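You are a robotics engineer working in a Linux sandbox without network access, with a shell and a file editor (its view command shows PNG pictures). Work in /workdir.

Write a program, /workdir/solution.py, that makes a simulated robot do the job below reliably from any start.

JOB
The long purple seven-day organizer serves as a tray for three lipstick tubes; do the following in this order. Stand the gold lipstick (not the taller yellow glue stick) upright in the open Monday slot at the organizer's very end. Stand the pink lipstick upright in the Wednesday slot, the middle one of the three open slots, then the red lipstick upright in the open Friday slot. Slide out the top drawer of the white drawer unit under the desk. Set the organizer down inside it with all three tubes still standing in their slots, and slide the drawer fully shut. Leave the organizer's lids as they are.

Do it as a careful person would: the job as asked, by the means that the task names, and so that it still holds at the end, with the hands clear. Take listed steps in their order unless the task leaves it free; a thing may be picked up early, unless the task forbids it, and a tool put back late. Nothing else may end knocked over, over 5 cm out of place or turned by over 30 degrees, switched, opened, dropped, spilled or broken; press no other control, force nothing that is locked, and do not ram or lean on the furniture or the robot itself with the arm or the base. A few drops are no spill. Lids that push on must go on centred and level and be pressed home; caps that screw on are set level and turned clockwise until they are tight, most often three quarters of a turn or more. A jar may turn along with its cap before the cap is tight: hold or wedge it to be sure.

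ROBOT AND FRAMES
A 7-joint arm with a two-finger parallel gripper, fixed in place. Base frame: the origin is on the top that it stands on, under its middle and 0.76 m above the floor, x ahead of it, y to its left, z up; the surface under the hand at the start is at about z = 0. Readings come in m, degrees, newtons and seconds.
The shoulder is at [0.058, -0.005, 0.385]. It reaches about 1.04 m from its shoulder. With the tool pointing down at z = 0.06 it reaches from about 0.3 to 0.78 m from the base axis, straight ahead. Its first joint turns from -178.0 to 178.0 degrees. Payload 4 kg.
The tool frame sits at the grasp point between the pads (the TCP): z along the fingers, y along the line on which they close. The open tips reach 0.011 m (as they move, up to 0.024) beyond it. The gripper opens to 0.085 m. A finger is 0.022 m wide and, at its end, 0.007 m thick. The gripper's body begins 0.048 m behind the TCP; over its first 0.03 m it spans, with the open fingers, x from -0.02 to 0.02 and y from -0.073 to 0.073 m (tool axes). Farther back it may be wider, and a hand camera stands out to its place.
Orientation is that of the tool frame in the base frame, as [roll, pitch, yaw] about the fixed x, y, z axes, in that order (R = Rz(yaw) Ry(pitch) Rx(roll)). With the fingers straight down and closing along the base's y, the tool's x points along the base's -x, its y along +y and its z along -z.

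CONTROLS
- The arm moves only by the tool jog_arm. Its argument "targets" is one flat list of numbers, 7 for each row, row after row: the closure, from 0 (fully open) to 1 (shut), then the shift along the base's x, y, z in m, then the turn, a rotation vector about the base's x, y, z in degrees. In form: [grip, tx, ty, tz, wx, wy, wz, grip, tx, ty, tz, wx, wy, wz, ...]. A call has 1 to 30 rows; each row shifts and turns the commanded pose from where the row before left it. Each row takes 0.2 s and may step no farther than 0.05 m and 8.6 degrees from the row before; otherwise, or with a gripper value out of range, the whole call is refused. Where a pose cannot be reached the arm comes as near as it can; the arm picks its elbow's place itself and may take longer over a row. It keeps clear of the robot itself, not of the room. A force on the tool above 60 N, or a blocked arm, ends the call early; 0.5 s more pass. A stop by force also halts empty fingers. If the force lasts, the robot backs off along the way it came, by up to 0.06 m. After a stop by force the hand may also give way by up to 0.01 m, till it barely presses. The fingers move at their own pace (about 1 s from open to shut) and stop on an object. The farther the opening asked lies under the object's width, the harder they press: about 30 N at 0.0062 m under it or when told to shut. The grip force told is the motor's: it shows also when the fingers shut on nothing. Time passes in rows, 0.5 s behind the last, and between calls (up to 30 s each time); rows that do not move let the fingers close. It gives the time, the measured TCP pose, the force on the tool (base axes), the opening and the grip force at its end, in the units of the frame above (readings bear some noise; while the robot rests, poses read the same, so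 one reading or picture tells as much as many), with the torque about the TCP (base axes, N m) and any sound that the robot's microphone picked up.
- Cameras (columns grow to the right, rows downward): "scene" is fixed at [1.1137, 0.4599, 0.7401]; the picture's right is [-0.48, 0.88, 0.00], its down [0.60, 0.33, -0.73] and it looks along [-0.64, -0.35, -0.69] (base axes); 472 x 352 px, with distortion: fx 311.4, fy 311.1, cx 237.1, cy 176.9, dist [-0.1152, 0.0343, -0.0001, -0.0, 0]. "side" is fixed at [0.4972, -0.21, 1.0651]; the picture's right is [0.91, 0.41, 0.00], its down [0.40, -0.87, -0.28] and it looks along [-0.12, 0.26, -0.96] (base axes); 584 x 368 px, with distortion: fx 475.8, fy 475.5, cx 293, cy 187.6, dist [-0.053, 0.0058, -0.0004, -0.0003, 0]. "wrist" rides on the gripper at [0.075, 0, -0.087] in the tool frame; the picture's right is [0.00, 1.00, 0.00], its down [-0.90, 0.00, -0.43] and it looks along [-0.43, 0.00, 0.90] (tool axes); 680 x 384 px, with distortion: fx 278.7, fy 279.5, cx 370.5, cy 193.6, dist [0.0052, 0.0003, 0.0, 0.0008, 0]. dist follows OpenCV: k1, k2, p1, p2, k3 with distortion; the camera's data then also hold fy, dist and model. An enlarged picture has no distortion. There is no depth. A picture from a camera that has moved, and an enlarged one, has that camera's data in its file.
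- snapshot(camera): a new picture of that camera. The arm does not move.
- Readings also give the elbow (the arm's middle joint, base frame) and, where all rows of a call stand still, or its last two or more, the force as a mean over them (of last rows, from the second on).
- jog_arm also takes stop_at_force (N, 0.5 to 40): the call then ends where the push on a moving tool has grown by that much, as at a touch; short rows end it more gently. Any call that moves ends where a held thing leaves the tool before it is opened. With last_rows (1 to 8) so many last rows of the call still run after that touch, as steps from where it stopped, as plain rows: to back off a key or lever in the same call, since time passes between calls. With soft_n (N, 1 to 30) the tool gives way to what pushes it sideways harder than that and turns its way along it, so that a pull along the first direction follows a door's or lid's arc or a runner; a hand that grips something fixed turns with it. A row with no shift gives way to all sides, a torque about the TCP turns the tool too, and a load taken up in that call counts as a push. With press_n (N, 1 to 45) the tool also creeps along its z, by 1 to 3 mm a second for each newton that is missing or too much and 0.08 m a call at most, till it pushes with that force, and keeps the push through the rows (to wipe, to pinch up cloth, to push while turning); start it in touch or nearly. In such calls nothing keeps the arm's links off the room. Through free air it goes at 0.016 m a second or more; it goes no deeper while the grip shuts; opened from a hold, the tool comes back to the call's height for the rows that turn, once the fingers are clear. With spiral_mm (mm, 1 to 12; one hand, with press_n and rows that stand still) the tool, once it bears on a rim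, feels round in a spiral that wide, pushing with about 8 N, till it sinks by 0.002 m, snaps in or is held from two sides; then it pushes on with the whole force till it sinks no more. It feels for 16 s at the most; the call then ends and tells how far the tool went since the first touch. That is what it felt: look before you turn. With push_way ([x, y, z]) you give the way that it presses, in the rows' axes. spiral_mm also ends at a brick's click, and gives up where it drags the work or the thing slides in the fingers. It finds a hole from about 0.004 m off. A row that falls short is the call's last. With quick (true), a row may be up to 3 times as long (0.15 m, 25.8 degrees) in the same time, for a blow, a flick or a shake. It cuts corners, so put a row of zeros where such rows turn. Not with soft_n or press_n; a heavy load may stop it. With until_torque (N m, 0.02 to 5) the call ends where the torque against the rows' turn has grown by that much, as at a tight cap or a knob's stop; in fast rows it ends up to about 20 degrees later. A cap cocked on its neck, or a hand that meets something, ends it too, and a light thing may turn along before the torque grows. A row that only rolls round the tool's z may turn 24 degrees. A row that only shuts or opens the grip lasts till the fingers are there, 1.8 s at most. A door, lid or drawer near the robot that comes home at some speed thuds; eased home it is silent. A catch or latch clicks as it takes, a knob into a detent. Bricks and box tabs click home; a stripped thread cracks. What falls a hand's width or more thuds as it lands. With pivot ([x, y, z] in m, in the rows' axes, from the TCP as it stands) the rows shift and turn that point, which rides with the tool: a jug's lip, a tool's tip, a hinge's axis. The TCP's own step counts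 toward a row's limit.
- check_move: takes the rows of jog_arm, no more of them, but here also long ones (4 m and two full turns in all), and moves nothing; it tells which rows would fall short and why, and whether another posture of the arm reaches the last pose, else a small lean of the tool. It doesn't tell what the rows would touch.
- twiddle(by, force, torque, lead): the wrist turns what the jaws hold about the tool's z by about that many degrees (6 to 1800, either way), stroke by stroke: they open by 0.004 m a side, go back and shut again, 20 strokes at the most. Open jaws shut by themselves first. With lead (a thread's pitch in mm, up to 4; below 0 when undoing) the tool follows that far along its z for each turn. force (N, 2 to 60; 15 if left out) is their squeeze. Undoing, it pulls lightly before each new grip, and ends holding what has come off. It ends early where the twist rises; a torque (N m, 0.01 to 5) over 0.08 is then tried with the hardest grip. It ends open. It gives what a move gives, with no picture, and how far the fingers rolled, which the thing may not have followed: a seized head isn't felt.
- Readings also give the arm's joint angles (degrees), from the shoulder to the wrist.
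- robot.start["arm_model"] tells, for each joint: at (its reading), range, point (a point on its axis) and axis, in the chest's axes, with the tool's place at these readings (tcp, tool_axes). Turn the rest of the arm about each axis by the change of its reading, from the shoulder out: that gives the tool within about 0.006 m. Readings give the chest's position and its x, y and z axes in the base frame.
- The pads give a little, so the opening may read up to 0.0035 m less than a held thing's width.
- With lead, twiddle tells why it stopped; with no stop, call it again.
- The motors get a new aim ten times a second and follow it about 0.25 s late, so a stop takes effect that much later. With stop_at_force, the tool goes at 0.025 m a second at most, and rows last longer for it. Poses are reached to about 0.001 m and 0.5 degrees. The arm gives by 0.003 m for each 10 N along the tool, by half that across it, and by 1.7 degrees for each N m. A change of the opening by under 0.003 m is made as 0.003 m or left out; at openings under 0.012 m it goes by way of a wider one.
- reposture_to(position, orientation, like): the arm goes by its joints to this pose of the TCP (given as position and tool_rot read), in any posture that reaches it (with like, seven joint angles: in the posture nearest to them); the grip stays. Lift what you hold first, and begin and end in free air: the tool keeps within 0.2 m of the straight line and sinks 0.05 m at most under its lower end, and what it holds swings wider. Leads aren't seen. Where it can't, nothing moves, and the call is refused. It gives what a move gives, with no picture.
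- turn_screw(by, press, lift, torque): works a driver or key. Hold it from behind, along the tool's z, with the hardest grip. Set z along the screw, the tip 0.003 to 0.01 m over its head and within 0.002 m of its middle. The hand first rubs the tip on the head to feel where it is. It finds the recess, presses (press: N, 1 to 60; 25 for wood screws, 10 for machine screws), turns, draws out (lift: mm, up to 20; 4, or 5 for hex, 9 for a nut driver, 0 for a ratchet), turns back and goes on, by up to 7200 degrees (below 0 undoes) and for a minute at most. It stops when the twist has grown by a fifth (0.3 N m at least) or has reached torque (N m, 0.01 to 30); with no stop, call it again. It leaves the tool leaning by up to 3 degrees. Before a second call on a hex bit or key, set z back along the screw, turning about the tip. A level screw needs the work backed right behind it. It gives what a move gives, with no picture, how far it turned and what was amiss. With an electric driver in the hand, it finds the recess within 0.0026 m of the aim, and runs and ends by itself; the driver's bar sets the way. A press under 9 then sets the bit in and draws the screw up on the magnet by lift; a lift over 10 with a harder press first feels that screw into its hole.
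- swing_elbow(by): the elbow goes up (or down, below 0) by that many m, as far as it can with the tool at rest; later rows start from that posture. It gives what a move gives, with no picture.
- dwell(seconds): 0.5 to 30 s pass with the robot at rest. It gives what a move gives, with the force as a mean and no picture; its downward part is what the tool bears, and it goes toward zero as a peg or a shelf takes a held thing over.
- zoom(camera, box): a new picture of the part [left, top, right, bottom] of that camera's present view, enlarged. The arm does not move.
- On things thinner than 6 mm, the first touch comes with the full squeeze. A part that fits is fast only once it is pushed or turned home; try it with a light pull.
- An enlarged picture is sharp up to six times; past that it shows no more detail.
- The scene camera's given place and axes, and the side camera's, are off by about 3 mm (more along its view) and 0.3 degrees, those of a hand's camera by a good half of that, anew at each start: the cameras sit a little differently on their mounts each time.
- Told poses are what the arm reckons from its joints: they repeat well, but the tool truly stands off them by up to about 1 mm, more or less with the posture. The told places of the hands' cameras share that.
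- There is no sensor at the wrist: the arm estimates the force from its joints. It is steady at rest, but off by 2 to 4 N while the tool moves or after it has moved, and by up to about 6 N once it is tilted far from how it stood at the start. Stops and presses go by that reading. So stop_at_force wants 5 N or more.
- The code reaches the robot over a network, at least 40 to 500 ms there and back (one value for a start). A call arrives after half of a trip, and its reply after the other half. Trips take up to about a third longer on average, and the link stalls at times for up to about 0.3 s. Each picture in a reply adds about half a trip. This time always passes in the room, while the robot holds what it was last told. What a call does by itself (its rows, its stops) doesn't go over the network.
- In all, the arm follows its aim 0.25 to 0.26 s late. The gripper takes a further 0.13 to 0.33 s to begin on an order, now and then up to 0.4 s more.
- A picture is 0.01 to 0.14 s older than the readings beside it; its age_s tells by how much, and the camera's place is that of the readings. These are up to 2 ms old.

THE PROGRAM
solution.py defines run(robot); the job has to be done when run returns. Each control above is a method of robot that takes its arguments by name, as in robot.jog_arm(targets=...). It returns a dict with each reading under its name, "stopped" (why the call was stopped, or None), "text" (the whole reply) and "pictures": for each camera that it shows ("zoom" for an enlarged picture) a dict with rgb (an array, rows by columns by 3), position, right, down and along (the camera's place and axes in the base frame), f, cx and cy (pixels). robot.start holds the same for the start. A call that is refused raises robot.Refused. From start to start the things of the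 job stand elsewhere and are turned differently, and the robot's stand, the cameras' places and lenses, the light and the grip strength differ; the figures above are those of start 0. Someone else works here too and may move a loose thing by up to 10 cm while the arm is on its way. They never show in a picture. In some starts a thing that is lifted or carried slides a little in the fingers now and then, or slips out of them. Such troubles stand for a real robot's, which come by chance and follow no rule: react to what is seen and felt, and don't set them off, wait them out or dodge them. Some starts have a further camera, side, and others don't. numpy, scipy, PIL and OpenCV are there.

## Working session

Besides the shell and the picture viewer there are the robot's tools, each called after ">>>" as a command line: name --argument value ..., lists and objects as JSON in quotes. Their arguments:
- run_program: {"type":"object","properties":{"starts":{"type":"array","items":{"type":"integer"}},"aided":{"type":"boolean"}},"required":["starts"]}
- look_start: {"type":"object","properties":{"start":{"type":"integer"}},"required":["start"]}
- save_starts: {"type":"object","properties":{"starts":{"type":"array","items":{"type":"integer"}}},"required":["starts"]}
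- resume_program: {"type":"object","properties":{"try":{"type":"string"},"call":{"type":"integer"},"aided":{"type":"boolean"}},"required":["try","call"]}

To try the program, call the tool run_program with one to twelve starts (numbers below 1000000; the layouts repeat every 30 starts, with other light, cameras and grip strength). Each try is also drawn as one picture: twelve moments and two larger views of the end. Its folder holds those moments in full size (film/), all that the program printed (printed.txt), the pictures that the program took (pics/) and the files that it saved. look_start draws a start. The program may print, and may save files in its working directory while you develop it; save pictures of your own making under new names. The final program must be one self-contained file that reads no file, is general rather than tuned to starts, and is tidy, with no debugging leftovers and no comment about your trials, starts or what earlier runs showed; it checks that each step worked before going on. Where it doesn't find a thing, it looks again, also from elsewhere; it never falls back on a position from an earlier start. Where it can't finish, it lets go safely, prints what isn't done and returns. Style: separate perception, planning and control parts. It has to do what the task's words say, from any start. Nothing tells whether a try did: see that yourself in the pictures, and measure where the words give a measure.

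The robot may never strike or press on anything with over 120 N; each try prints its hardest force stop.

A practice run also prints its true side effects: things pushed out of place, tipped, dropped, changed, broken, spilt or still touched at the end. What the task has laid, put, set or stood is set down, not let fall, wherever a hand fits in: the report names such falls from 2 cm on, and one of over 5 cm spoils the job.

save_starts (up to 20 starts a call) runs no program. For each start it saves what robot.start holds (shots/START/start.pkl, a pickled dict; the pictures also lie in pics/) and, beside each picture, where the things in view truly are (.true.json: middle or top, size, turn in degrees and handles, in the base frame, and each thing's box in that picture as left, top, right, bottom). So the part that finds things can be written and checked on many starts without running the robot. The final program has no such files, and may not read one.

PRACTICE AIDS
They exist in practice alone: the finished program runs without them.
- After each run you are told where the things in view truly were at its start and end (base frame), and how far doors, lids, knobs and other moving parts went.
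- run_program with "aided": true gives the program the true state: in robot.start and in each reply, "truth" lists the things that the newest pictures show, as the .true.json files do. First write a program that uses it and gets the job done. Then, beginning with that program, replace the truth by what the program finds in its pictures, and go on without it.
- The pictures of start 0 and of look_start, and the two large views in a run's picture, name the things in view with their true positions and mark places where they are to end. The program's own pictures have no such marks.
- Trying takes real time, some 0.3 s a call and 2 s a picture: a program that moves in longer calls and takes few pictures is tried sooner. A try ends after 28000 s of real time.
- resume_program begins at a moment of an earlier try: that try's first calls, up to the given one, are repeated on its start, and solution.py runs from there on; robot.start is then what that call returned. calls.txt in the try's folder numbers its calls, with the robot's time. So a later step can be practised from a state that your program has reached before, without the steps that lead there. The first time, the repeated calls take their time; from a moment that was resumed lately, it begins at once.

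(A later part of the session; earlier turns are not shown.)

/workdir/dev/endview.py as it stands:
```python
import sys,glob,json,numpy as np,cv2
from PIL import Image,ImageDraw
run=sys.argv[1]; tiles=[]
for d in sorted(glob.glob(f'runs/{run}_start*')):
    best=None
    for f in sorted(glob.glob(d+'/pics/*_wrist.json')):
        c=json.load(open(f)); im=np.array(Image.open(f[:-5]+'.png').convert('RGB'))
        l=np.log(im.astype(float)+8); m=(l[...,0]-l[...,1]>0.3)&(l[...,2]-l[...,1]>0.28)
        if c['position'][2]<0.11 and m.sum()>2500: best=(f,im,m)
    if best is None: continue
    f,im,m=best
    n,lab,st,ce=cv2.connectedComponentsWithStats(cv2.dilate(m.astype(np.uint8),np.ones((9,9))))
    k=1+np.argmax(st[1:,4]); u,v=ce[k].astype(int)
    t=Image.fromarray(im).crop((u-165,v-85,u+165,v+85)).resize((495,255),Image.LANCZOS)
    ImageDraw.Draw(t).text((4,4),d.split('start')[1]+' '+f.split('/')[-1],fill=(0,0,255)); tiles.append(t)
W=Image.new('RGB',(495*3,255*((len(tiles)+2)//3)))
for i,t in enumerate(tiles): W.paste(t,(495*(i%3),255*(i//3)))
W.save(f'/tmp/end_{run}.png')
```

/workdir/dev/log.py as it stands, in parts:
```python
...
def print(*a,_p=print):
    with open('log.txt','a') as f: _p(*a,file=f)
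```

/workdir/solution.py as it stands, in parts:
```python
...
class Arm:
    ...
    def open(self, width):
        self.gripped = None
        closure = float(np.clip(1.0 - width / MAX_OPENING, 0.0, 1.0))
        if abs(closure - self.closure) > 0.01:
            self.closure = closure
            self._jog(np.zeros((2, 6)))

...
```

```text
truly, at the start (base frame, m): lipstick middle [0.44, -0.05, 0.033], turned 0.0 degrees; pill organizer Monday cell top [0.519, 0.097, 0.004], turned -82.0 degrees; lipstick middle [0.6, -0.06, 0.033], turned 0.0 degrees; pill organizer Wednesday cell top [0.528, 0.036, 0.004], turned -82.0 degrees; lipstick middle [0.42, 0.04, 0.033], turned 0.0 degrees; pill organizer Friday cell top [0.538, -0.026, 0.004], turned -82.0 degrees; desk top drawer middle [0.715, -0.13, -0.171], slid to 0.0 (shut 0.0, open 0.447); pill organizer middle [0.533, 0.005, 0.01], turned -82.0 degrees; lipstick cap middle [0.6, -0.06, 0.052], turned 0.0 degrees; pill organizer friday lid middle [0.571, -0.021, 0.039], turned to 125.0 degrees (shut 0.0, open 125.0); lipstick cap middle [0.44, -0.05, 0.052], turned 0.0 degrees; pill organizer wednesday lid middle [0.562, 0.041, 0.039], turned to 125.0 degrees (shut 0.0, open 125.0); lipstick cap middle [0.42, 0.04, 0.052], turned 0.0 degrees; pill organizer thursday lid middle [0.53, 0.005, 0.022], turned to -0.0 degrees (shut 0.0, open 125.0); pill organizer saturday lid middle [0.539, -0.057, 0.022], turned to -0.0 degrees (shut 0.0, open 125.0); pill organizer sunday lid middle [0.544, -0.087, 0.022], turned to -0.0 degrees (shut 0.0, open 125.0)
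truly, at the end (base frame, m): lipstick middle [0.525, -0.029, -0.169], turned 97.0 degrees; lipstick middle [0.584, -0.032, -0.169], turned 141.0 degrees; lipstick middle [0.643, -0.031, -0.169], turned 96.0 degrees; desk top drawer middle [0.715, -0.13, -0.171], slid to 0.0 (shut 0.0, open 0.447); pill organizer middle [0.615, -0.031, -0.196], turned 0.0 degrees; pill organizer wednesday lid middle [0.584, 0.003, -0.167], turned to 125.0 degrees (shut 0.0, open 125.0); pill organizer monday lid middle [0.522, 0.002, -0.167], turned to 125.0 degrees (shut 0.0, open 125.0); pill organizer friday lid middle [0.646, 0.003, -0.167], turned to 125.0 degrees (shut 0.0, open 125.0); lipstick cap middle [0.584, -0.032, -0.151], turned 141.0 degrees; lipstick cap middle [0.525, -0.029, -0.151], turned 97.0 degrees; lipstick cap middle [0.643, -0.031, -0.151], turned 96.0 degrees; eraser middle [0.82, 0.01, 0.006], turned -150.0 degrees; crumpled paper middle [0.869, 0.076, 0.023], turned 40.0 degrees; pill organizer tuesday lid middle [0.553, -0.035, -0.184], turned to -0.0 degrees (shut 0.0, open 125.0); pill organizer thursday lid middle [0.615, -0.034, -0.184], turned to -0.0 degrees (shut 0.0, open 125.0); pill organizer saturday lid middle [0.677, -0.034, -0.184], turned to -0.0 degrees (shut 0.0, open 125.0)
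truly, parts that move: desk top drawer slides from 0 (shut) to 447 (open) mm: 0 at the start, 0 to 299.6 on the way, 0 at the end; pill organizer friday lid turns from 0 (shut) to 125 (open) degrees: 125 at the start, 125 to 125 on the way, 125 at the end; pill organizer wednesday lid turns from 0 (shut) to 125 (open) degrees: 125 at the start, 125 to 125 on the way, 125 at the end; pill organizer thursday lid turns from 0 (shut) to 125 (open) degrees: -0 at the start, -0 to -0 on the way, -0 at the end; pill organizer saturday lid turns from 0 (shut) to 125 (open) degrees: -0 at the start, -0 to -0 on the way, -0 at the end; pill organizer sunday lid turns from 0 (shut) to 125 (open) degrees: -0 at the start, -0 to -0 on the way, -0 at the end; badge press lever turns from 0 (shut) to 21 (open) degrees: -0 at the start, -0 to -0 on the way, -0 at the end; pill organizer monday lid turns from 0 (shut) to 125 (open) degrees: 125 at the start, 125 to 125 on the way, 125 at the end
The job is done.

start 2410: the program ran to its end; ended at 409 s after 206 calls; force stops 0; side effects: none; picture: runs/071_start2410/film.png
truly, at the start (base frame, m): lipstick middle [0.39, -0.05, 0.033], turned 0.0 degrees; pill organizer Monday cell top [0.71, 0.099, 0.004], turned -168.0 degrees; lipstick middle [0.55, -0.06, 0.033], turned 0.0 degrees; pill organizer Wednesday cell top [0.649, 0.086, 0.004], turned -168.0 degrees; lipstick middle [0.37, 0.04, 0.033], turned 0.0 degrees; pill organizer Friday cell top [0.589, 0.074, 0.004], turned -168.0 degrees; desk top drawer middle [0.665, -0.13, -0.171], slid to 0.0 (shut 0.0, open 0.447); pill organizer middle [0.619, 0.08, 0.01], turned -168.0 degrees; pill organizer sunday lid middle [0.527, 0.064, 0.022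], turned to -0.0 degrees (shut 0.0, open 125.0); pill organizer saturday lid middle [0.558, 0.07, 0.022], turned to -0.0 degrees (shut 0.0, open 125.0); pill organizer friday lid middle [0.596, 0.04, 0.039], turned to 125.0 degrees (shut 0.0, open 125.0); pill organizer thursday lid middle [0.618, 0.083, 0.022], turned to -0.0 degrees (shut 0.0, open 125.0); lipstick cap middle [0.37, 0.04, 0.052], turned 0.0 degrees; pill organizer wednesday lid middle [0.656, 0.053, 0.039], turned to 125.0 degrees (shut 0.0, open 125.0); pill organizer tuesday lid middle [0.679, 0.096, 0.022], turned to -0.0 degrees (shut 0.0, open 125.0); lipstick cap middle [0.55, -0.06, 0.052], turned 0.0 degrees
truly, at the end (base frame, m): desk top drawer middle [0.665, -0.13, -0.171], slid to 0.0 (shut 0.0, open 0.447); pill organizer middle [0.568, -0.03, -0.196], turned 180.0 degrees; lipstick cap middle [0.537, -0.03, -0.151], turned -87.0 degrees; lipstick cap middle [0.599, -0.031, -0.151], turned 93.0 degrees; eraser middle [0.77, 0.01, 0.006], turned -150.0 degrees; pill organizer saturday lid middle [0.506, -0.027, -0.184], turned to -0.0 degrees (shut 0.0, open 125.0); crumpled paper middle [0.819, 0.076, 0.023], turned 40.0 degrees; pill organizer thursday lid middle [0.568, -0.027, -0.184], turned to -0.0 degrees (shut 0.0, open 125.0); pill organizer sunday lid middle [0.475, -0.027, -0.184], turned to -0.0 degrees (shut 0.0, open 125.0); lipstick cap middle [0.661, -0.031, -0.151], turned -87.0 degrees; pill organizer tuesday lid middle [0.63, -0.028, -0.184], turned to -0.0 degrees (shut 0.0, open 125.0); pill organizer friday lid middle [0.536, -0.064, -0.167], turned to 125.0 degrees (shut 0.0, open 125.0); pill organizer wednesday lid middle [0.598, -0.065, -0.167], turned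 to 125.0 degrees (shut 0.0, open 125.0); pill organizer monday lid middle [0.66, -0.065, -0.167], turned to 125.0 degrees (shut 0.0, open 125.0); blank coaster middle [0.62, -0.14, 0.003], turned 0.0 degrees; seal embosser lever middle [0.48, -0.168, 0.046], turned to -0.0 degrees (shut 0.0, open 7.0)
truly, parts that move: desk top drawer slides from 0 (shut) to 447 (open) mm: 0 at the start, 0 to 299 on the way, 0 at the end; pill organizer sunday lid turns from 0 (shut) to 125 (open) degrees: -0 at the start, -0 to -0 on the way, -0 at the end; pill organizer saturday lid turns from 0 (shut) to 125 (open) degrees: -0 at the start, -0 to -0 on the way, -0 at the end; pill organizer friday lid turns from 0 (shut) to 125 (open) degrees: 125 at the start, 125 to 125 on the way, 125 at the end; pill organizer thursday lid turns from 0 (shut) to 125 (open) degrees: -0 at the start, -0 to 0.8 on the way, -0 at the end; pill organizer wednesday lid turns from 0 (shut) to 125 (open) degrees: 125 at the start, 125 to 125 on the way, 125 at the end; pill organizer tuesday lid turns from 0 (shut) to 125 (open) degrees: -0 at the start, -0 to -0 on the way, -0 at the end; seal embosser lever turns from 0 (shut) to 7 (open) degrees: -0 at the start, -0 to -0 on the way, -0 at the end
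The job is done.

start 2414: the program ran to its end; ended at 411 s after 233 calls; force stops 0; side effects: none; picture: runs/071_start2414/film.png
truly, at the start (base frame, m): lipstick middle [0.44, -0.05, 0.033], turned 0.0 degrees; pill organizer Monday cell top [0.574, 0.099, 0.004], turned -20.0 degrees; lipstick middle [0.6, -0.06, 0.033], turned 0.0 degrees; pill organizer Wednesday cell top [0.633, 0.078, 0.004], turned -20.0 degrees; lipstick middle [0.42, 0.04, 0.033], turned 0.0 degrees; pill organizer Friday cell top [0.691, 0.058, 0.004], turned -20.0 degrees; desk top drawer middle [0.715, -0.13, -0.171], slid to 0.0 (shut 0.0, open 0.447); pill organizer middle [0.662, 0.068, 0.01], turned -20.0 degrees; lipstick cap middle [0.6, -0.06, 0.052], turned 0.0 degrees; lipstick cap middle [0.44, -0.05, 0.052], turned 0.0 degrees; lipstick cap middle [0.42, 0.04, 0.052], turned 0.0 degrees; badge press lever middle [0.38, -0.207, 0.117], turned to -0.0 degrees (shut 0.0, open 21.0); seal embosser lever middle [0.53, -0.168, 0.046], turned to -0.0 degrees (shut 0.0, open 7.0); pill organizer monday lid middle [0.586, 0.131, 0.039], turned to 125.0 degrees (shut 0.0, open 125.0); pill organizer tuesday lid middle [0.603, 0.086, 0.022], turned to -0.0 degrees (shut 0.0, open 125.0); pill organizer wednesday lid middle [0.644, 0.11, 0.039], turned to 125.0 degrees (shut 0.0, open 125.0)
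truly, at the end (base frame, m): desk top drawer middle [0.715, -0.13, -0.171], slid to 0.0 (shut 0.0, open 0.447); pill organizer middle [0.617, -0.03, -0.196], turned 0.0 degrees; pill organizer wednesday lid middle [0.586, 0.004, -0.167], turned to 125.0 degrees (shut 0.0, open 125.0); pill organizer monday lid middle [0.524, 0.004, -0.167], turned to 125.0 degrees (shut 0.0, open 125.0); pill organizer friday lid middle [0.648, 0.004, -0.167], turned to 125.0 degrees (shut 0.0, open 125.0); lipstick cap middle [0.586, -0.03, -0.151], turned 94.0 degrees; lipstick cap middle [0.524, -0.03, -0.151], turned 79.0 degrees; lipstick cap middle [0.648, -0.029, -0.151], turned 94.0 degrees; eraser middle [0.82, 0.01, 0.006], turned -150.0 degrees; crumpled paper middle [0.869, 0.076, 0.023], turned 40.0 degrees; pill organizer tuesday lid middle [0.555, -0.033, -0.184], turned to -0.0 degrees (shut 0.0, open 125.0); pill organizer thursday lid middle [0.617, -0.033, -0.184], turned to -0.0 degrees (shut 0.0, open 125.0); pill organizer saturday lid middle [0.679, -0.034, -0.184], turned to -0.0 degrees (shut 0.0, open 125.0); pill organizer sunday lid middle [0.71, -0.034, -0.184], turned to -0.0 degrees (shut 0.0, open 125.0); blank coaster middle [0.67, -0.14, 0.003], turned 0.0 degrees; seal embosser lever middle [0.53, -0.168, 0.046], turned to -0.0 degrees (shut 0.0, open 7.0)
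truly, parts that move: desk top drawer slides from 0 (shut) to 447 (open) mm: 0 at the start, 0 to 299.3 on the way, 0 at the end; badge press lever turns from 0 (shut) to 21 (open) degrees: -0 at the start, -0 to -0 on the way, -0 at the end; seal embosser lever turns from 0 (shut) to 7 (open) degrees: -0 at the start, -0 to -0 on the way, -0 at the end; pill organizer monday lid turns from 0 (shut) to 125 (open) degrees: 125 at the start, 125 to 125 on the way, 125 at the end; pill organizer tuesday lid turns from 0 (shut) to 125 (open) degrees: -0 at the start, -0 to -0 on the way, -0 at the end; pill organizer wednesday lid turns from 0 (shut) to 125 (open) degrees: 125 at the start, 125 to 125 on the way, 125 at the end; pill organizer friday lid turns from 0 (shut) to 125 (open) degrees: 125 at the start, 125 to 125 on the way, 125 at the end; pill organizer thursday lid turns from 0 (shut) to 125 (open) degrees: -0 at the start, -0 to 5.2 on the way, -0 at the end
The job is done.

start 2417: the program ran to its end; ended at 387 s after 207 calls; force stops 0; side effects: none; picture: runs/071_start2417/film.png
truly, at the start (base frame, m): lipstick middle [0.347, 0.276, 0.033], turned 45.0 degrees; pill organizer Monday cell top [0.294, 0.41, 0.004], turned 53.0 degrees; lipstick middle [0.467, 0.382, 0.033], turned 45.0 degrees; pill organizer Wednesday cell top [0.331, 0.46, 0.004], turned 53.0 degrees; lipstick middle [0.269, 0.325, 0.033], turned 45.0 degrees; pill organizer Friday cell top [0.369, 0.509, 0.004], turned 53.0 degrees; desk top drawer middle [0.598, 0.413, -0.171], slid to 0.0 (shut 0.0, open 0.447); pill organizer middle [0.35, 0.484, 0.01], turned 53.0 degrees; pill organizer monday lid middle [0.267, 0.431, 0.039], turned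 to 125.0 degrees (shut 0.0, open 125.0); pill organizer wednesday lid middle [0.304, 0.48, 0.039], turned to 125.0 degrees (shut 0.0, open 125.0); lipstick cap middle [0.269, 0.325, 0.052], turned 45.0 degrees; pill organizer tuesday lid middle [0.315, 0.433, 0.022], turned to -0.0 degrees (shut 0.0, open 125.0); pill organizer friday lid middle [0.342, 0.53, 0.039], turned to 125.0 degrees (shut 0.0, open 125.0); pill organizer thursday lid middle [0.353, 0.482, 0.022], turned to -0.0 degrees (shut 0.0, open 125.0); pill organizer saturday lid middle [0.39, 0.532, 0.022], turned to -0.0 degrees (shut 0.0, open 125.0); pill organizer sunday lid middle [0.409, 0.556, 0.022], turned to -0.0 degrees (shut 0.0, open 125.0)
truly, at the end (base frame, m): lipstick middle [0.437, 0.391, -0.169], turned 128.0 degrees; desk top drawer middle [0.598, 0.413, -0.171], slid to 0.0 (shut 0.0, open 0.447); pill organizer middle [0.458, 0.412, -0.196], turned 46.0 degrees; pill organizer wednesday lid middle [0.412, 0.413, -0.167], turned to 125.0 degrees (shut 0.0, open 125.0); pill organizer monday lid middle [0.369, 0.369, -0.167], turned to 125.0 degrees (shut 0.0, open 125.0); pill organizer friday lid middle [0.456, 0.458, -0.167], turned to 125.0 degrees (shut 0.0, open 125.0); lipstick cap middle [0.437, 0.391, -0.151], turned 128.0 degrees; lipstick cap middle [0.392, 0.348, -0.151], turned 143.0 degrees; lipstick cap middle [0.481, 0.434, -0.151], turned -38.0 degrees; eraser middle [0.573, 0.587, 0.006], turned -105.0 degrees; crumpled paper middle [0.561, 0.668, 0.023], turned 85.0 degrees; pill organizer tuesday lid middle [0.417, 0.365, -0.184], turned to -0.0 degrees (shut 0.0, open 125.0); pill organizer thursday lid middle [0.46, 0.41, -0.184], turned to -0.0 degrees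 (shut 0.0, open 125.0); pill organizer saturday lid middle [0.504, 0.454, -0.184], turned to -0.0 degrees (shut 0.0, open 125.0); pill organizer sunday lid middle [0.526, 0.476, -0.184], turned to -0.0 degrees (shut 0.0, open 125.0); blank coaster middle [0.573, 0.375, 0.003], turned 45.0 degrees
truly, parts that move: desk top drawer slides from 0 (shut) to 447 (open) mm: 0 at the start, 0 to 302.3 on the way, 0 at the end; pill organizer monday lid turns from 0 (shut) to 125 (open) degrees: 125 at the start, 125 to 125 on the way, 125 at the end; pill organizer wednesday lid turns from 0 (shut) to 125 (open) degrees: 125 at the start, 125 to 125 on the way, 125 at the end; pill organizer tuesday lid turns from 0 (shut) to 125 (open) degrees: -0 at the start, -0 to -0 on the way, -0 at the end; pill organizer friday lid turns from 0 (shut) to 125 (open) degrees: 125 at the start, 125 to 125 on the way, 125 at the end; pill organizer thursday lid turns from 0 (shut) to 125 (open) degrees: -0 at the start, -0 to -0 on the way, -0 at the end; pill organizer saturday lid turns from 0 (shut) to 125 (open) degrees: -0 at the start, -0 to -0 on the way, -0 at the end; pill organizer sunday lid turns from 0 (shut) to 125 (open) degrees: -0 at the start, -0 to -0 on the way, -0 at the end
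The job is done.

start 2420: the program ran to its end; ended at 382 s after 205 calls; force stops 0; side effects: none; picture: runs/071_start2420/film.png
truly, at the start (base frame, m): lipstick middle [0.49, -0.05, 0.033], turned 0.0 degrees; pill organizer Monday cell top [0.711, -0.057, 0.004], turned 82.0 degrees; lipstick middle [0.65, -0.06, 0.033], turned 0.0 degrees; pill organizer Wednesday cell top [0.72, 0.004, 0.004], turned 82.0 degrees; lipstick middle [0.47, 0.04, 0.033], turned 0.0 degrees; pill organizer Friday cell top [0.728, 0.066, 0.004], turned 82.0 degrees; desk top drawer middle [0.765, -0.13, -0.171], slid to 0.0 (shut 0.0, open 0.447); pill organizer middle [0.724, 0.035, 0.01], turned 82.0 degrees; lipstick cap middle [0.47, 0.04, 0.052], turned 0.0 degrees; lipstick cap middle [0.49, -0.05, 0.052], turned 0.0 degrees; pill organizer friday lid middle [0.695, 0.071, 0.039], turned to 125.0 degrees (shut 0.0, open 125.0); pill organizer wednesday lid middle [0.686, 0.009, 0.039], turned to 125.0 degrees (shut 0.0, open 125.0); lipstick cap middle [0.65, -0.06, 0.052], turned 0.0 degrees; pill organizer saturday lid middle [0.736, 0.096, 0.022], turned to -0.0 degrees (shut 0.0, open 125.0); pill organizer sunday lid middle [0.74, 0.127, 0.022], turned to -0.0 degrees (shut 0.0, open 125.0); pill organizer monday lid middle [0.677, -0.052, 0.039], turned to 125.0 degrees (shut 0.0, open 125.0)
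truly, at the end (base frame, m): lipstick middle [0.571, -0.032, -0.169], turned -127.0 degrees; desk top drawer middle [0.765, -0.13, -0.171], slid to 0.0 (shut 0.0, open 0.447); pill organizer middle [0.664, -0.032, -0.196], turned 0.0 degrees; pill organizer wednesday lid middle [0.633, 0.002, -0.167], turned to 125.0 degrees (shut 0.0, open 125.0); pill organizer monday lid middle [0.571, 0.002, -0.167], turned to 124.5 degrees (shut 0.0, open 125.0); pill organizer friday lid middle [0.695, 0.002, -0.167], turned to 125.0 degrees (shut 0.0, open 125.0); lipstick cap middle [0.632, -0.034, -0.151], turned -112.0 degrees; lipstick cap middle [0.571, -0.032, -0.151], turned -127.0 degrees; lipstick cap middle [0.692, -0.033, -0.151], turned -82.0 degrees; eraser middle [0.87, 0.01, 0.006], turned -150.0 degrees; crumpled paper middle [0.919, 0.076, 0.023], turned 40.0 degrees; pill organizer tuesday lid middle [0.602, -0.035, -0.184], turned to -0.0 degrees (shut 0.0, open 125.0); pill organizer thursday lid middle [0.664, -0.035, -0.184], turned to -0.0 degrees (shut 0.0, open 125.0); pill organizer saturday lid middle [0.726, -0.035, -0.184], turned to -0.0 degrees (shut 0.0, open 125.0); pill organizer sunday lid middle [0.757, -0.035, -0.184], turned to -0.0 degrees (shut 0.0, open 125.0); blank coaster middle [0.72, -0.14, 0.003], turned 0.0 degrees
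truly, parts that move: desk top drawer slides from 0 (shut) to 447 (open) mm: 0 at the start, 0 to 300.4 on the way, 0 at the end; pill organizer friday lid turns from 0 (shut) to 125 (open) degrees: 125 at the start, 125 to 125 on the way, 125 at the end; pill organizer wednesday lid turns from 0 (shut) to 125 (open) degrees: 125 at the start, 125 to 125 on the way, 125 at the end; pill organizer saturday lid turns from 0 (shut) to 125 (open) degrees: -0 at the start, -0 to -0 on the way, -0 at the end; pill organizer sunday lid turns from 0 (shut) to 125 (open) degrees: -0 at the start, -0 to -0 on the way, -0 at the end; pill organizer monday lid turns from 0 (shut) to 125 (open) degrees: 125 at the start, 124.5 to 125 on the way, 124.5 at the end; badge press lever turns from 0 (shut) to 21 (open) degrees: -0 at the start, -0 to -0 on the way, -0 at the end; pill organizer thursday lid turns from 0 (shut) to 125 (open) degrees: -0 at the start, -0 to -0 on the way, -0 at the end
The job is done.

start 2421: the program ran to its end; ended at 1071 s after 682 calls; force stops 0; side effects: lipstick tipped; lipstick tipped; gold lipstick tipped; pill week was dropped, not set down; pill organizer was let fall 16 cm into its place; picture: runs/071_start2421/film.png
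truly, at the start (base frame, m): lipstick middle [0.311, 0.24, 0.033], turned 45.0 degrees; pill organizer Monday cell top [0.484, 0.487, 0.004], turned -168.0 degrees; lipstick middle [0.431, 0.346, 0.033], turned 45.0 degrees; pill organizer Wednesday cell top [0.424, 0.473, 0.004], turned -168.0 degrees; lipstick middle [0.233, 0.29, 0.033], turned 45.0 degrees; pill organizer Friday cell top [0.363, 0.46, 0.004], turned -168.0 degrees; desk top drawer middle [0.563, 0.378, -0.171], slid to 0.0 (shut 0.0, open 0.447); pill organizer middle [0.393, 0.467, 0.01], turned -168.0 degrees; pill organizer friday lid middle [0.37, 0.427, 0.039], turned to 125.0 degrees (shut 0.0, open 125.0); pill organizer sunday lid middle [0.302, 0.449, 0.022], turned to -0.0 degrees (shut 0.0, open 125.0); lipstick cap middle [0.233, 0.29, 0.052], turned 45.0 degrees; pill organizer saturday lid middle [0.332, 0.456, 0.022], turned to -0.0 degrees (shut 0.0, open 125.0); lipstick cap middle [0.431, 0.346, 0.052], turned 45.0 degrees; pill organizer wednesday lid middle [0.431, 0.44, 0.039], turned to 125.0 degrees (shut 0.0, open 125.0); pill organizer thursday lid middle [0.393, 0.47, 0.022], turned to -0.0 degrees (shut 0.0, open 125.0); lipstick cap middle [0.311, 0.24, 0.052], turned 45.0 degrees
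truly, at the end (base frame, m): lipstick middle [0.253, 0.721, -0.196], turned -130.0 degrees; pill organizer Monday cell top [0.361, 0.619, -0.191], turned -124.0 degrees; lipstick middle [0.215, 0.669, -0.196], turned -126.0 degrees; pill organizer Wednesday cell top [0.327, 0.568, -0.191], turned -124.0 degrees; lipstick middle [0.142, 0.639, -0.196], turned -107.0 degrees; pill organizer Friday cell top [0.293, 0.516, -0.191], turned -124.0 degrees; desk top drawer middle [0.35, 0.59, -0.171], slid to 0.3004 (shut 0.0, open 0.447); pill organizer middle [0.31, 0.542, -0.185], turned -124.0 degrees; desk pedestal drawer1 top [0.394, 0.546, -0.206], turned -135.0 degrees; crumpled paper middle [0.525, 0.633, 0.023], turned 85.0 degrees; eraser middle [0.538, 0.551, 0.006], turned -105.0 degrees; pill organizer wednesday lid middle [0.355, 0.549, -0.156], turned to 124.7 degrees (shut 0.0, open 125.0); pill organizer monday lid middle [0.389, 0.6, -0.156], turned to 124.6 degrees (shut 0.0, open 125.0); pill organizer friday lid middle [0.321, 0.497, -0.156], turned to 124.8 degrees (shut 0.0, open 125.0); pill organizer tuesday lid middle [0.342, 0.595, -0.173], turned to -0.0 degrees (shut 0.0, open 125.0); pill organizer thursday lid middle [0.307, 0.543, -0.173], turned to -0.0 degrees (shut 0.0, open 125.0)
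truly, parts that move: desk top drawer slides from 0 (shut) to 447 (open) mm: 0 at the start, 0 to 300.4 on the way, 300.4 at the end; pill organizer friday lid turns from 0 (shut) to 125 (open) degrees: 125 at the start, 124.8 to 125 on the way, 124.8 at the end; pill organizer sunday lid turns from 0 (shut) to 125 (open) degrees: -0 at the start, -0 to -0 on the way, -0 at the end; pill organizer saturday lid turns from 0 (shut) to 125 (open) degrees: -0 at the start, -0 to -0 on the way, -0 at the end; pill organizer wednesday lid turns from 0 (shut) to 125 (open) degrees: 125 at the start, 124.7 to 125 on the way, 124.7 at the end; pill organizer thursday lid turns from 0 (shut) to 125 (open) degrees: -0 at the start, -0 to -0 on the way, -0 at the end; seal embosser lever turns from 0 (shut) to 7 (open) degrees: -0 at the start, -0 to -0 on the way, -0 at the end; badge press lever turns from 0 (shut) to 21 (open) degrees: -0 at the start, -0 to -0 on the way, -0 at the end
Trouble: the fingers have lost what they held
Trouble: there is no clear way to a close look
Trouble: there is no clear way to a close look
Trouble: there is no clear way to a close look
Trouble: the gold tube is not where it was
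Trouble: the gold tube is not where it was
Trouble: there is no room for the hand at [ 0.148  0.718 -0.059]
Trouble: there is no clear way to a close look
Trouble: the gold tube is not where it was
Trouble: there is no clear way to a close look
Trouble: there is no room for the hand at [ 0.148  0.718 -0.059]
Not done: standing the gold tube in its slot, shutting the drawer on it.

start 2423: the program ran to its end; ended at 419 s after 205 calls; force stops 0; side effects: none; picture: runs/071_start2423/film.png
truly, at the start (base frame, m): lipstick middle [0.49, -0.05, 0.033], turned 0.0 degrees; pill organizer Monday cell top [0.551, 0.104, 0.004], turned -1.0 degrees; lipstick middle [0.65, -0.06, 0.033], turned 0.0 degrees; pill organizer Wednesday cell top [0.613, 0.103, 0.004], turned -1.0 degrees; lipstick middle [0.47, 0.04, 0.033], turned 0.0 degrees; pill organizer Friday cell top [0.675, 0.103, 0.004], turned -1.0 degrees; desk top drawer middle [0.765, -0.13, -0.171], slid to 0.0 (shut 0.0, open 0.447); pill organizer middle [0.644, 0.103, 0.01], turned -1.0 degrees; pill organizer monday lid middle [0.551, 0.138, 0.039], turned to 125.0 degrees (shut 0.0, open 125.0); pill organizer wednesday lid middle [0.613, 0.137, 0.039], turned to 125.0 degrees (shut 0.0, open 125.0); lipstick cap middle [0.47, 0.04, 0.052], turned 0.0 degrees; pill organizer tuesday lid middle [0.582, 0.101, 0.022], turned to -0.0 degrees (shut 0.0, open 125.0); pill organizer friday lid middle [0.675, 0.137, 0.039], turned to 125.0 degrees (shut 0.0, open 125.0); pill organizer thursday lid middle [0.644, 0.1, 0.022], turned to -0.0 degrees (shut 0.0, open 125.0); lipstick cap middle [0.49, -0.05, 0.052], turned 0.0 degrees; pill organizer saturday lid middle [0.706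, 0.099, 0.022], turned to -0.0 degrees (shut 0.0, open 125.0)
truly, at the end (base frame, m): desk top drawer middle [0.765, -0.13, -0.171], slid to 0.0 (shut 0.0, open 0.447); pill organizer middle [0.665, -0.031, -0.196], turned 0.0 degrees; pill organizer wednesday lid middle [0.634, 0.003, -0.167], turned to 125.0 degrees (shut 0.0, open 125.0); pill organizer monday lid middle [0.572, 0.003, -0.167], turned to 125.0 degrees (shut 0.0, open 125.0); pill organizer friday lid middle [0.696, 0.003, -0.167], turned to 125.0 degrees (shut 0.0, open 125.0); lipstick cap middle [0.634, -0.03, -0.151], turned 91.0 degrees; lipstick cap middle [0.575, -0.029, -0.151], turned 91.0 degrees; lipstick cap middle [0.699, -0.03, -0.151], turned -89.0 degrees; eraser middle [0.87, 0.01, 0.006], turned -150.0 degrees; crumpled paper middle [0.919, 0.076, 0.023], turned 40.0 degrees; pill organizer tuesday lid middle [0.603, -0.034, -0.184], turned to -0.0 degrees (shut 0.0, open 125.0); pill organizer thursday lid middle [0.665, -0.034, -0.184], turned to -0.0 degrees (shut 0.0, open 125.0); pill organizer saturday lid middle [0.727, -0.034, -0.184], turned to -0.0 degrees (shut 0.0, open 125.0); pill organizer sunday lid middle [0.758, -0.034, -0.184], turned to -0.0 degrees (shut 0.0, open 125.0); blank coaster middle [0.72, -0.14, 0.003], turned 0.0 degrees; seal embosser lever middle [0.58, -0.168, 0.046], turned to -0.0 degrees (shut 0.0, open 7.0)
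truly, parts that move: desk top drawer slides from 0 (shut) to 447 (open) mm: 0 at the start, 0 to 300.6 on the way, 0 at the end; pill organizer monday lid turns from 0 (shut) to 125 (open) degrees: 125 at the start, 125 to 125 on the way, 125 at the end; pill organizer wednesday lid turns from 0 (shut) to 125 (open) degrees: 125 at the start, 125 to 125 on the way, 125 at the end; pill organizer tuesday lid turns from 0 (shut) to 125 (open) degrees: -0 at the start, -0 to -0 on the way, -0 at the end; pill organizer friday lid turns from 0 (shut) to 125 (open) degrees: 125 at the start, 125 to 125 on the way, 125 at the end; pill organizer thursday lid turns from 0 (shut) to 125 (open) degrees: -0 at the start, -0 to -0 on the way, -0 at the end; pill organizer saturday lid turns from 0 (shut) to 125 (open) degrees: -0 at the start, -0 to -0 on the way, -0 at the end; badge press lever turns from 0 (shut) to 21 (open) degrees: -0 at the start, -0 to -0 on the way, -0 at the end
The job is done.

start 2426: the program ran to its end; ended at 427 s after 204 calls; force stops 0; side effects: none; picture: runs/071_start2426/film.png
truly, at the start (base frame, m): lipstick middle [0.44, -0.05, 0.033], turned 0.0 degrees; pill organizer Monday cell top [0.534, 0.115, 0.004], turned -30.0 degrees; lipstick middle [0.6, -0.06, 0.033], turned 0.0 degrees; pill organizer Wednesday cell top [0.587, 0.084, 0.004], turned -30.0 degrees; lipstick middle [0.42, 0.04, 0.033], turned 0.0 degrees; pill organizer Friday cell top [0.641, 0.052, 0.004], turned -30.0 degrees; desk top drawer middle [0.715, -0.13, -0.171], slid to 0.0 (shut 0.0, open 0.447); pill organizer middle [0.614, 0.068, 0.01], turned -30.0 degrees; pill organizer monday lid middle [0.551, 0.144, 0.039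], turned to 125.0 degrees (shut 0.0, open 125.0); pill organizer wednesday lid middle [0.604, 0.113, 0.039], turned to 125.0 degrees (shut 0.0, open 125.0); pill organizer tuesday lid middle [0.559, 0.097, 0.022], turned to -0.0 degrees (shut 0.0, open 125.0); lipstick cap middle [0.42, 0.04, 0.052], turned 0.0 degrees; pill organizer friday lid middle [0.658, 0.082, 0.039], turned to 125.0 degrees (shut 0.0, open 125.0); pill organizer thursday lid middle [0.612, 0.065, 0.022], turned to -0.0 degrees (shut 0.0, open 125.0); pill organizer saturday lid middle [0.666, 0.034, 0.022], turned to -0.0 degrees (shut 0.0, open 125.0); lipstick cap middle [0.44, -0.05, 0.052], turned 0.0 degrees
truly, at the end (base frame, m): desk top drawer middle [0.715, -0.13, -0.171], slid to 0.0 (shut 0.0, open 0.447); pill organizer middle [0.618, -0.033, -0.196], turned 1.0 degrees; pill organizer wednesday lid middle [0.586, 0.001, -0.167], turned to 125.0 degrees (shut 0.0, open 125.0); pill organizer monday lid middle [0.524, -0.001, -0.167], turned to 125.0 degrees (shut 0.0, open 125.0); pill organizer friday lid middle [0.648, 0.002, -0.167], turned to 125.0 degrees (shut 0.0, open 125.0); lipstick cap middle [0.587, -0.033, -0.151], turned 91.0 degrees; lipstick cap middle [0.525, -0.034, -0.151], turned 92.0 degrees; lipstick cap middle [0.649, -0.032, -0.151], turned 91.0 degrees; eraser middle [0.82, 0.01, 0.006], turned -150.0 degrees; crumpled paper middle [0.869, 0.076, 0.023], turned 40.0 degrees; pill organizer tuesday lid middle [0.556, -0.037, -0.184], turned to -0.0 degrees (shut 0.0, open 125.0); pill organizer thursday lid middle [0.618, -0.036, -0.184], turned to -0.0 degrees (shut 0.0, open 125.0); pill organizer saturday lid middle [0.68, -0.034, -0.184], turned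 to -0.0 degrees (shut 0.0, open 125.0); pill organizer sunday lid middle [0.711, -0.034, -0.184], turned to -0.0 degrees (shut 0.0, open 125.0); blank coaster middle [0.67, -0.14, 0.003], turned 0.0 degrees; seal embosser lever middle [0.53, -0.168, 0.046], turned to -0.0 degrees (shut 0.0, open 7.0)
truly, parts that move: desk top drawer slides from 0 (shut) to 447 (open) mm: 0 at the start, 0 to 301.3 on the way, 0 at the end; pill organizer monday lid turns from 0 (shut) to 125 (open) degrees: 125 at the start, 125 to 125 on the way, 125 at the end; pill organizer wednesday lid turns from 0 (shut) to 125 (open) degrees: 125 at the start, 125 to 125 on the way, 125 at the end; pill organizer tuesday lid turns from 0 (shut) to 125 (open) degrees: -0 at the start, -0 to -0 on the way, -0 at the end; pill organizer friday lid turns from 0 (shut) to 125 (open) degrees: 125 at the start, 125 to 125 on the way, 125 at the end; pill organizer thursday lid turns from 0 (shut) to 125 (open) degrees: -0 at the start, -0 to -0 on the way, -0 at the end; pill organizer saturday lid turns from 0 (shut) to 125 (open) degrees: -0 at the start, -0 to -0 on the way, -0 at the end; badge press lever turns from 0 (shut) to 21 (open) degrees: -0 at the start, -0 to -0 on the way, -0 at the end
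The job is done.

start 2428: the program ran to its end; ended at 346 s after 204 calls; force stops 0; side effects: none; picture: runs/071_start2428/film.png
truly, at the start (base frame, m): lipstick middle [0.44, -0.05, 0.033], turned 0.0 degrees; pill organizer Monday cell top [0.709, 0.126, 0.004], turned -142.0 degrees; lipstick middle [0.6, -0.06, 0.033], turned 0.0 degrees; pill organizer Wednesday cell top [0.66, 0.088, 0.004], turned -142.0 degrees; lipstick middle [0.42, 0.04, 0.033], turned 0.0 degrees; pill organizer Friday cell top [0.612, 0.05, 0.004], turned -142.0 degrees; desk top drawer middle [0.715, -0.13, -0.171], slid to 0.0 (shut 0.0, open 0.447); pill organizer middle [0.636, 0.069, 0.01], turned -142.0 degrees; lipstick cap middle [0.42, 0.04, 0.052], turned 0.0 degrees; lipstick cap middle [0.44, -0.05, 0.052], turned 0.0 degrees; pill organizer sunday lid middle [0.561, 0.014, 0.022], turned to -0.0 degrees (shut 0.0, open 125.0); pill organizer saturday lid middle [0.585, 0.033, 0.022], turned to -0.0 degrees (shut 0.0, open 125.0); pill organizer friday lid middle [0.632, 0.023, 0.039], turned to 125.0 degrees (shut 0.0, open 125.0); lipstick cap middle [0.6, -0.06, 0.052], turned 0.0 degrees; pill organizer thursday lid middle [0.634, 0.071, 0.022], turned to -0.0 degrees (shut 0.0, open 125.0); badge press lever middle [0.38, -0.207, 0.117], turned to -0.0 degrees (shut 0.0, open 21.0)
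truly, at the end (base frame, m): lipstick middle [0.711, -0.034, -0.169], turned -83.0 degrees; lipstick middle [0.651, -0.031, -0.169], turned -83.0 degrees; lipstick middle [0.587, -0.032, -0.169], turned -83.0 degrees; desk top drawer middle [0.715, -0.13, -0.171], slid to 0.0 (shut 0.0, open 0.447); pill organizer middle [0.617, -0.032, -0.196], turned 180.0 degrees; lipstick cap middle [0.587, -0.032, -0.151], turned -83.0 degrees; lipstick cap middle [0.651, -0.031, -0.151], turned -83.0 degrees; eraser middle [0.82, 0.01, 0.006], turned -150.0 degrees; crumpled paper middle [0.869, 0.076, 0.023], turned 40.0 degrees; pill organizer saturday lid middle [0.555, -0.028, -0.184], turned to -0.0 degrees (shut 0.0, open 125.0); pill organizer thursday lid middle [0.617, -0.029, -0.184], turned to 0.0 degrees (shut 0.0, open 125.0); pill organizer sunday lid middle [0.524, -0.028, -0.184], turned to -0.0 degrees (shut 0.0, open 125.0); lipstick cap middle [0.711, -0.034, -0.151], turned -83.0 degrees; pill organizer tuesday lid middle [0.679, -0.029, -0.184], turned to -0.0 degrees (shut 0.0, open 125.0); pill organizer friday lid middle [0.586, -0.066, -0.167], turned to 125.0 degrees (shut 0.0, open 125.0); pill organizer wednesday lid middle [0.648, -0.066, -0.167], turned to 125.0 degrees (shut 0.0, open 125.0)
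truly, parts that move: desk top drawer slides from 0 (shut) to 447 (open) mm: 0 at the start, 0 to 300.4 on the way, 0 at the end; pill organizer sunday lid turns from 0 (shut) to 125 (open) degrees: -0 at the start, -0 to -0 on the way, -0 at the end; pill organizer saturday lid turns from 0 (shut) to 125 (open) degrees: -0 at the start, -0 to -0 on the way, -0 at the end; pill organizer friday lid turns from 0 (shut) to 125 (open) degrees: 125 at the start, 125 to 125 on the way, 125 at the end; pill organizer thursday lid turns from 0 (shut) to 125 (open) degrees: -0 at the start, -0 to 0.1 on the way, 0 at the end; badge press lever turns from 0 (shut) to 21 (open) degrees: -0 at the start, -0 to -0 on the way, -0 at the end; pill organizer wednesday lid turns from 0 (shut) to 125 (open) degrees: 125 at the start, 125 to 125 on the way, 125 at the end; pill organizer tuesday lid turns from 0 (shut) to 125 (open) degrees: -0 at the start, -0 to -0 on the way, -0 at the end
The job is done.
```

```bash
cd /workdir && python3 dev/endview.py 071; cat > dev/seq.py <<'E'
import glob,sys
ab={'jog_arm':'j','snapshot':'S','check_move':'c','dwell':'d','swing_elbow':'e'}
for r in sys.argv[1:]:
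    L=[l.split() for l in open(f'{r}/calls.txt')][:260]
    print(r[5:],''.join(ab[l[3]] if l[3] in ab else f"[{l[3][0].upper()}{l[0]}]" for l in L))
E
python3 dev/seq.py runs/071_start24{06,08,14,21}; sed -n 148,175p runs/071_start2421/calls.txt | tr '\n' ';'; echo; grep -n -A72 "    def find_spot" solution.py; grep -n "TRAY_OPENING.*=\|SQUEEZE.*=" solution.py; python3 - <<'E'
import glob
from PIL import Image, ImageDraw
fs=[f for f in sorted(glob.glob('runs/071_start2421/pics/*_wrist.png')) if int(f.split('/')[-1][:3])>=180][:6]
ims=[Image.open(f).convert('RGB').resize((510,288)) for f in fs]
W=Image.new('RGB',(510*3,288*((len(ims)+2)//3)))
for i,(f,t) in enumerate(zip(fs,ims)):
    ImageDraw.Draw(t).text((4,4),f.split('/')[-1],fill=(0,0,255)); W.paste(t,(510*(i%3),288*(i//3)))
W.save('/tmp/w2421.png')
E
```

```text
071_start2406 Sjjj[R5]jjjSjSjSSScjjScjScjjjjSjjjjScjjSjSjjSjjjSjcjjScjjjSjjjjScjjSjSjjSjjjSjcjjScjjjSjjjjScjjSjSjjSjjjSjcjjSjjSjSjSjjSjjjjjjjjjjjjjjSjjjjjjjjjjjjjjSjSjjjj[R154]cjjSjcjjSjjjjSjjSjjjcjjSjjjjjjjjjjjjjjSjjjjjjjjjjjjjjjS
071_start2408 Sjjj[R5]jjjSjSjSSScjjScjScjjjSjjjjScjjSjSjjSjjjSjcjjScjjjSjjjjScjjSjSjjSjjjSjcjjScjjjSjjjjScjjSjSjjSjjjSjcjjScjjS[Z111]cjS[Z115]jjjSjjSjjjjjjjjjjjjjjSjjjjjjjjjjjjjjSjSjjjj[R159]cjjSjcjjSjjjjSjjSjjjcjjScjjS[Z188]cjS[Z192]jjjjjjjjjjjjjjSjjjjjjjjjjjjjjjS
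071_start2414 Sjjj[R5]jjjSjSjSSScjjScjScjjjjSjjjjScjjjSjSjjSjjjSjcjjScjjjSjjjjScjjSjSjjSjjjSjcjjScjjjSjjjjScjjjSjSjjSjjjSjcjjSjjSjjSjjjjjjjjjjjjjjSjjjjjjjjjjjjjjSjSjjjj[R152]cjjSjcjjSjjjjSjjSjjjcjjScjjSjjjjjjjjjjjjjjjjjjcjjSjjjjjjjjjjjjjjSjjjjjjjjjjjjjjjS
071_start2421 Sjjj[R5]jjjSjSjSSScjjScjScjjjSjjjjScjjjSjSjjSjjjSjcjjScjjjSjjjjScjjSjSjjSjjjSjcjjScjjjSjjjjScjjSjSjjSjjjSjcjjSjjSjjSjjjjjjjjjjjjjjSjjjjjjjjjjjjjjSjSjjjj[R150]cjjSjcjjSjjjjSjdjjjjSjjjj[R176]cjjScjjScjjScjjS[Z193]cjjjS[Z199]jjjj[R204]jjjSjSjSjjj[R216]jjSjSjSSScccccccjjS[Z236]cccccdjjjSjjjj[R251]cjjSjjjj[R260]
148 238.8 s jog_arm;149 240.4 s jog_arm;150 249.9 s reposture_to;151 250.1 s check_move;152 252.2 s jog_arm;153 254.2 s jog_arm;154 254.3 s snapshot;155 256.9 s jog_arm;156 257.0 s check_move;157 260.4 s jog_arm;158 261.6 s jog_arm;159 261.6 s snapshot;160 263.6 s jog_arm;161 268.2 s jog_arm;162 269.8 s jog_arm;163 271.5 s jog_arm;164 271.6 s snapshot;165 274.2 s jog_arm;166 275.7 s dwell;167 277.1 s jog_arm;168 279.9 s jog_arm;169 283.3 s jog_arm;170 285.1 s jog_arm;171 285.1 s snapshot;172 287.8 s jog_arm;173 290.8 s jog_arm;174 292.3 s jog_arm;175 295.2 s jog_arm;
1648:    def find_spot(self):
1649-        drawer = self.world.drawer
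1650-        view = self.look_at_drawer(drawer, -0.17)
1651-        spots = ranked((20 * (1 - bareness(view, spot)) + 0.1 * k, spot) for k, spot in enumerate(drawer_spots(drawer)))
1652-        if bareness(view, spots[0]) < 0.85:
1653-            raise Trouble("there is no free place in the drawer")
1654-        return spots[0]
1655-
1656-    def grip_tray(self, higher=0.0):
1657-        """Close the fingers on the organizer's middle, following it if it has been moved; returns the pose."""
1658-        arm, world = self.arm, self.world
1659-        arm.open(TRAY_OPENING)
1660-        for _ in range(4):
1661-            tool = self.first_in_reach(tray_grips(world.room("tray"), world.tray), "the organizer", 0.09)
1662-            if self.track_tray(self.look_from(tool.shifted(0.09 * UP))) < 0.006:
1663-                break
1664-        else:
1665-            raise Trouble("the organizer does not stay in one place")
1666-        tool = min(tray_grips(world.room("tray"), world.tray), key=lambda pose: pose.gap(tool)[1])
1667-        arm.go(tool.shifted(0.085 * UP), 0.05)
1668-        arm.go(tool.shifted(higher * UP), 0.025, stop_at_force=8)
1669-        arm.grip(TRAY_GRIP_WIDTH)
1670-        world.held, world.grip = "tray", arm.pose.inverse() @ world.tray
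1671-        return tool.shifted(higher * UP)
1672-
1673-    def release_tray(self):
1674-        self.world.held = None
1675-        self.arm.open(TRAY_OPENING)
1676-        self.arm.go(self.arm.aim.shifted(0.1 * UP), 0.06)
1677-
1678-    def take_tray(self):
1679-        tool, self.lid_repairs = self.grip_tray(), 0
1680-        self.arm.go(tool.shifted(0.03 * UP), 0.04)
1681-        self.look_at_hold()
1682-        sag, tip = (tool @ self.world.grip).gap(self.world.tray)
1683-        if sag > 0.007 or tip > 6:
1684-            raise Trouble("the organizer has slid in the fingers")
1685-
1686-    def set_tray_down(self, spot):
1687-        """Carry the held organizer to a place, either end first, and stand it there."""
1688-        arm, world = self.arm, self.world
1689-        ways = [spot.nudged([0, 0, 0.03, 0, 0, flip]) for flip in (0, 180)]
1690-        above = min(ways, key=lambda pose: abs((pose @ world.grip.inverse()).roll))
1691-        self.travel(above @ world.grip.inverse(), 0.08)
1692-        self.look_at_hold()
1693-        if (arm.pose @ world.grip).tilt > 3:
1694-            arm.go(above @ world.grip.inverse(), 0.03)
1695-        if not arm.touch_down(0.05):
1696-            raise Trouble("the organizer found nothing to stand on")
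1697-        tray = arm.pose @ world.grip
1698-        world.tray = level_pose(*tray.p[:2], spot.p[2], tray.yaw)
1699-        self.release_tray()
1700-
1701-    def lower_lid(self):
1702-        arm = self.arm
1703-        above, *sweep = lid_sweep(self.world.tray)
1704-        arm.open(TRAY_OPENING)
1705-        self.travel(above)
1706-        for pose in sweep:
1707-            if arm.move(pose, 0.015, stop_at_force=6):
1708-                break
1709-        arm.move(arm.aim.shifted(0.085 * UP), 0.05)
1710-
1711-    def latch_lid(self):
1712-        """Grip the organizer high up and let the fingers slide down it, which draws the lid's lip into its catch."""
1713-        arm, start = self.arm, self.grip_tray(0.009).p
1714-        for _ in range(16):
1715-            arm.move(arm.aim.shifted(0.003 * pushing_way(start)), 0.015, loaded=True)
1716-            if arm.pose.p[2] < start[2] - 0.0065 or arm.push[2] > 42:
1717-                break
1718-        arm.move(arm.pose, 0.02)
1719-        self.release_tray()
1720-
928:TUBE_OPENINGS, RELEASE_OPENING, TUBE_SQUEEZE = (0.05, 0.04, 0.033, 0.029), 0.034, 0.008
929:TRAY_OPENING, TRAY_GRIP_WIDTH = 0.066, 0.046
```

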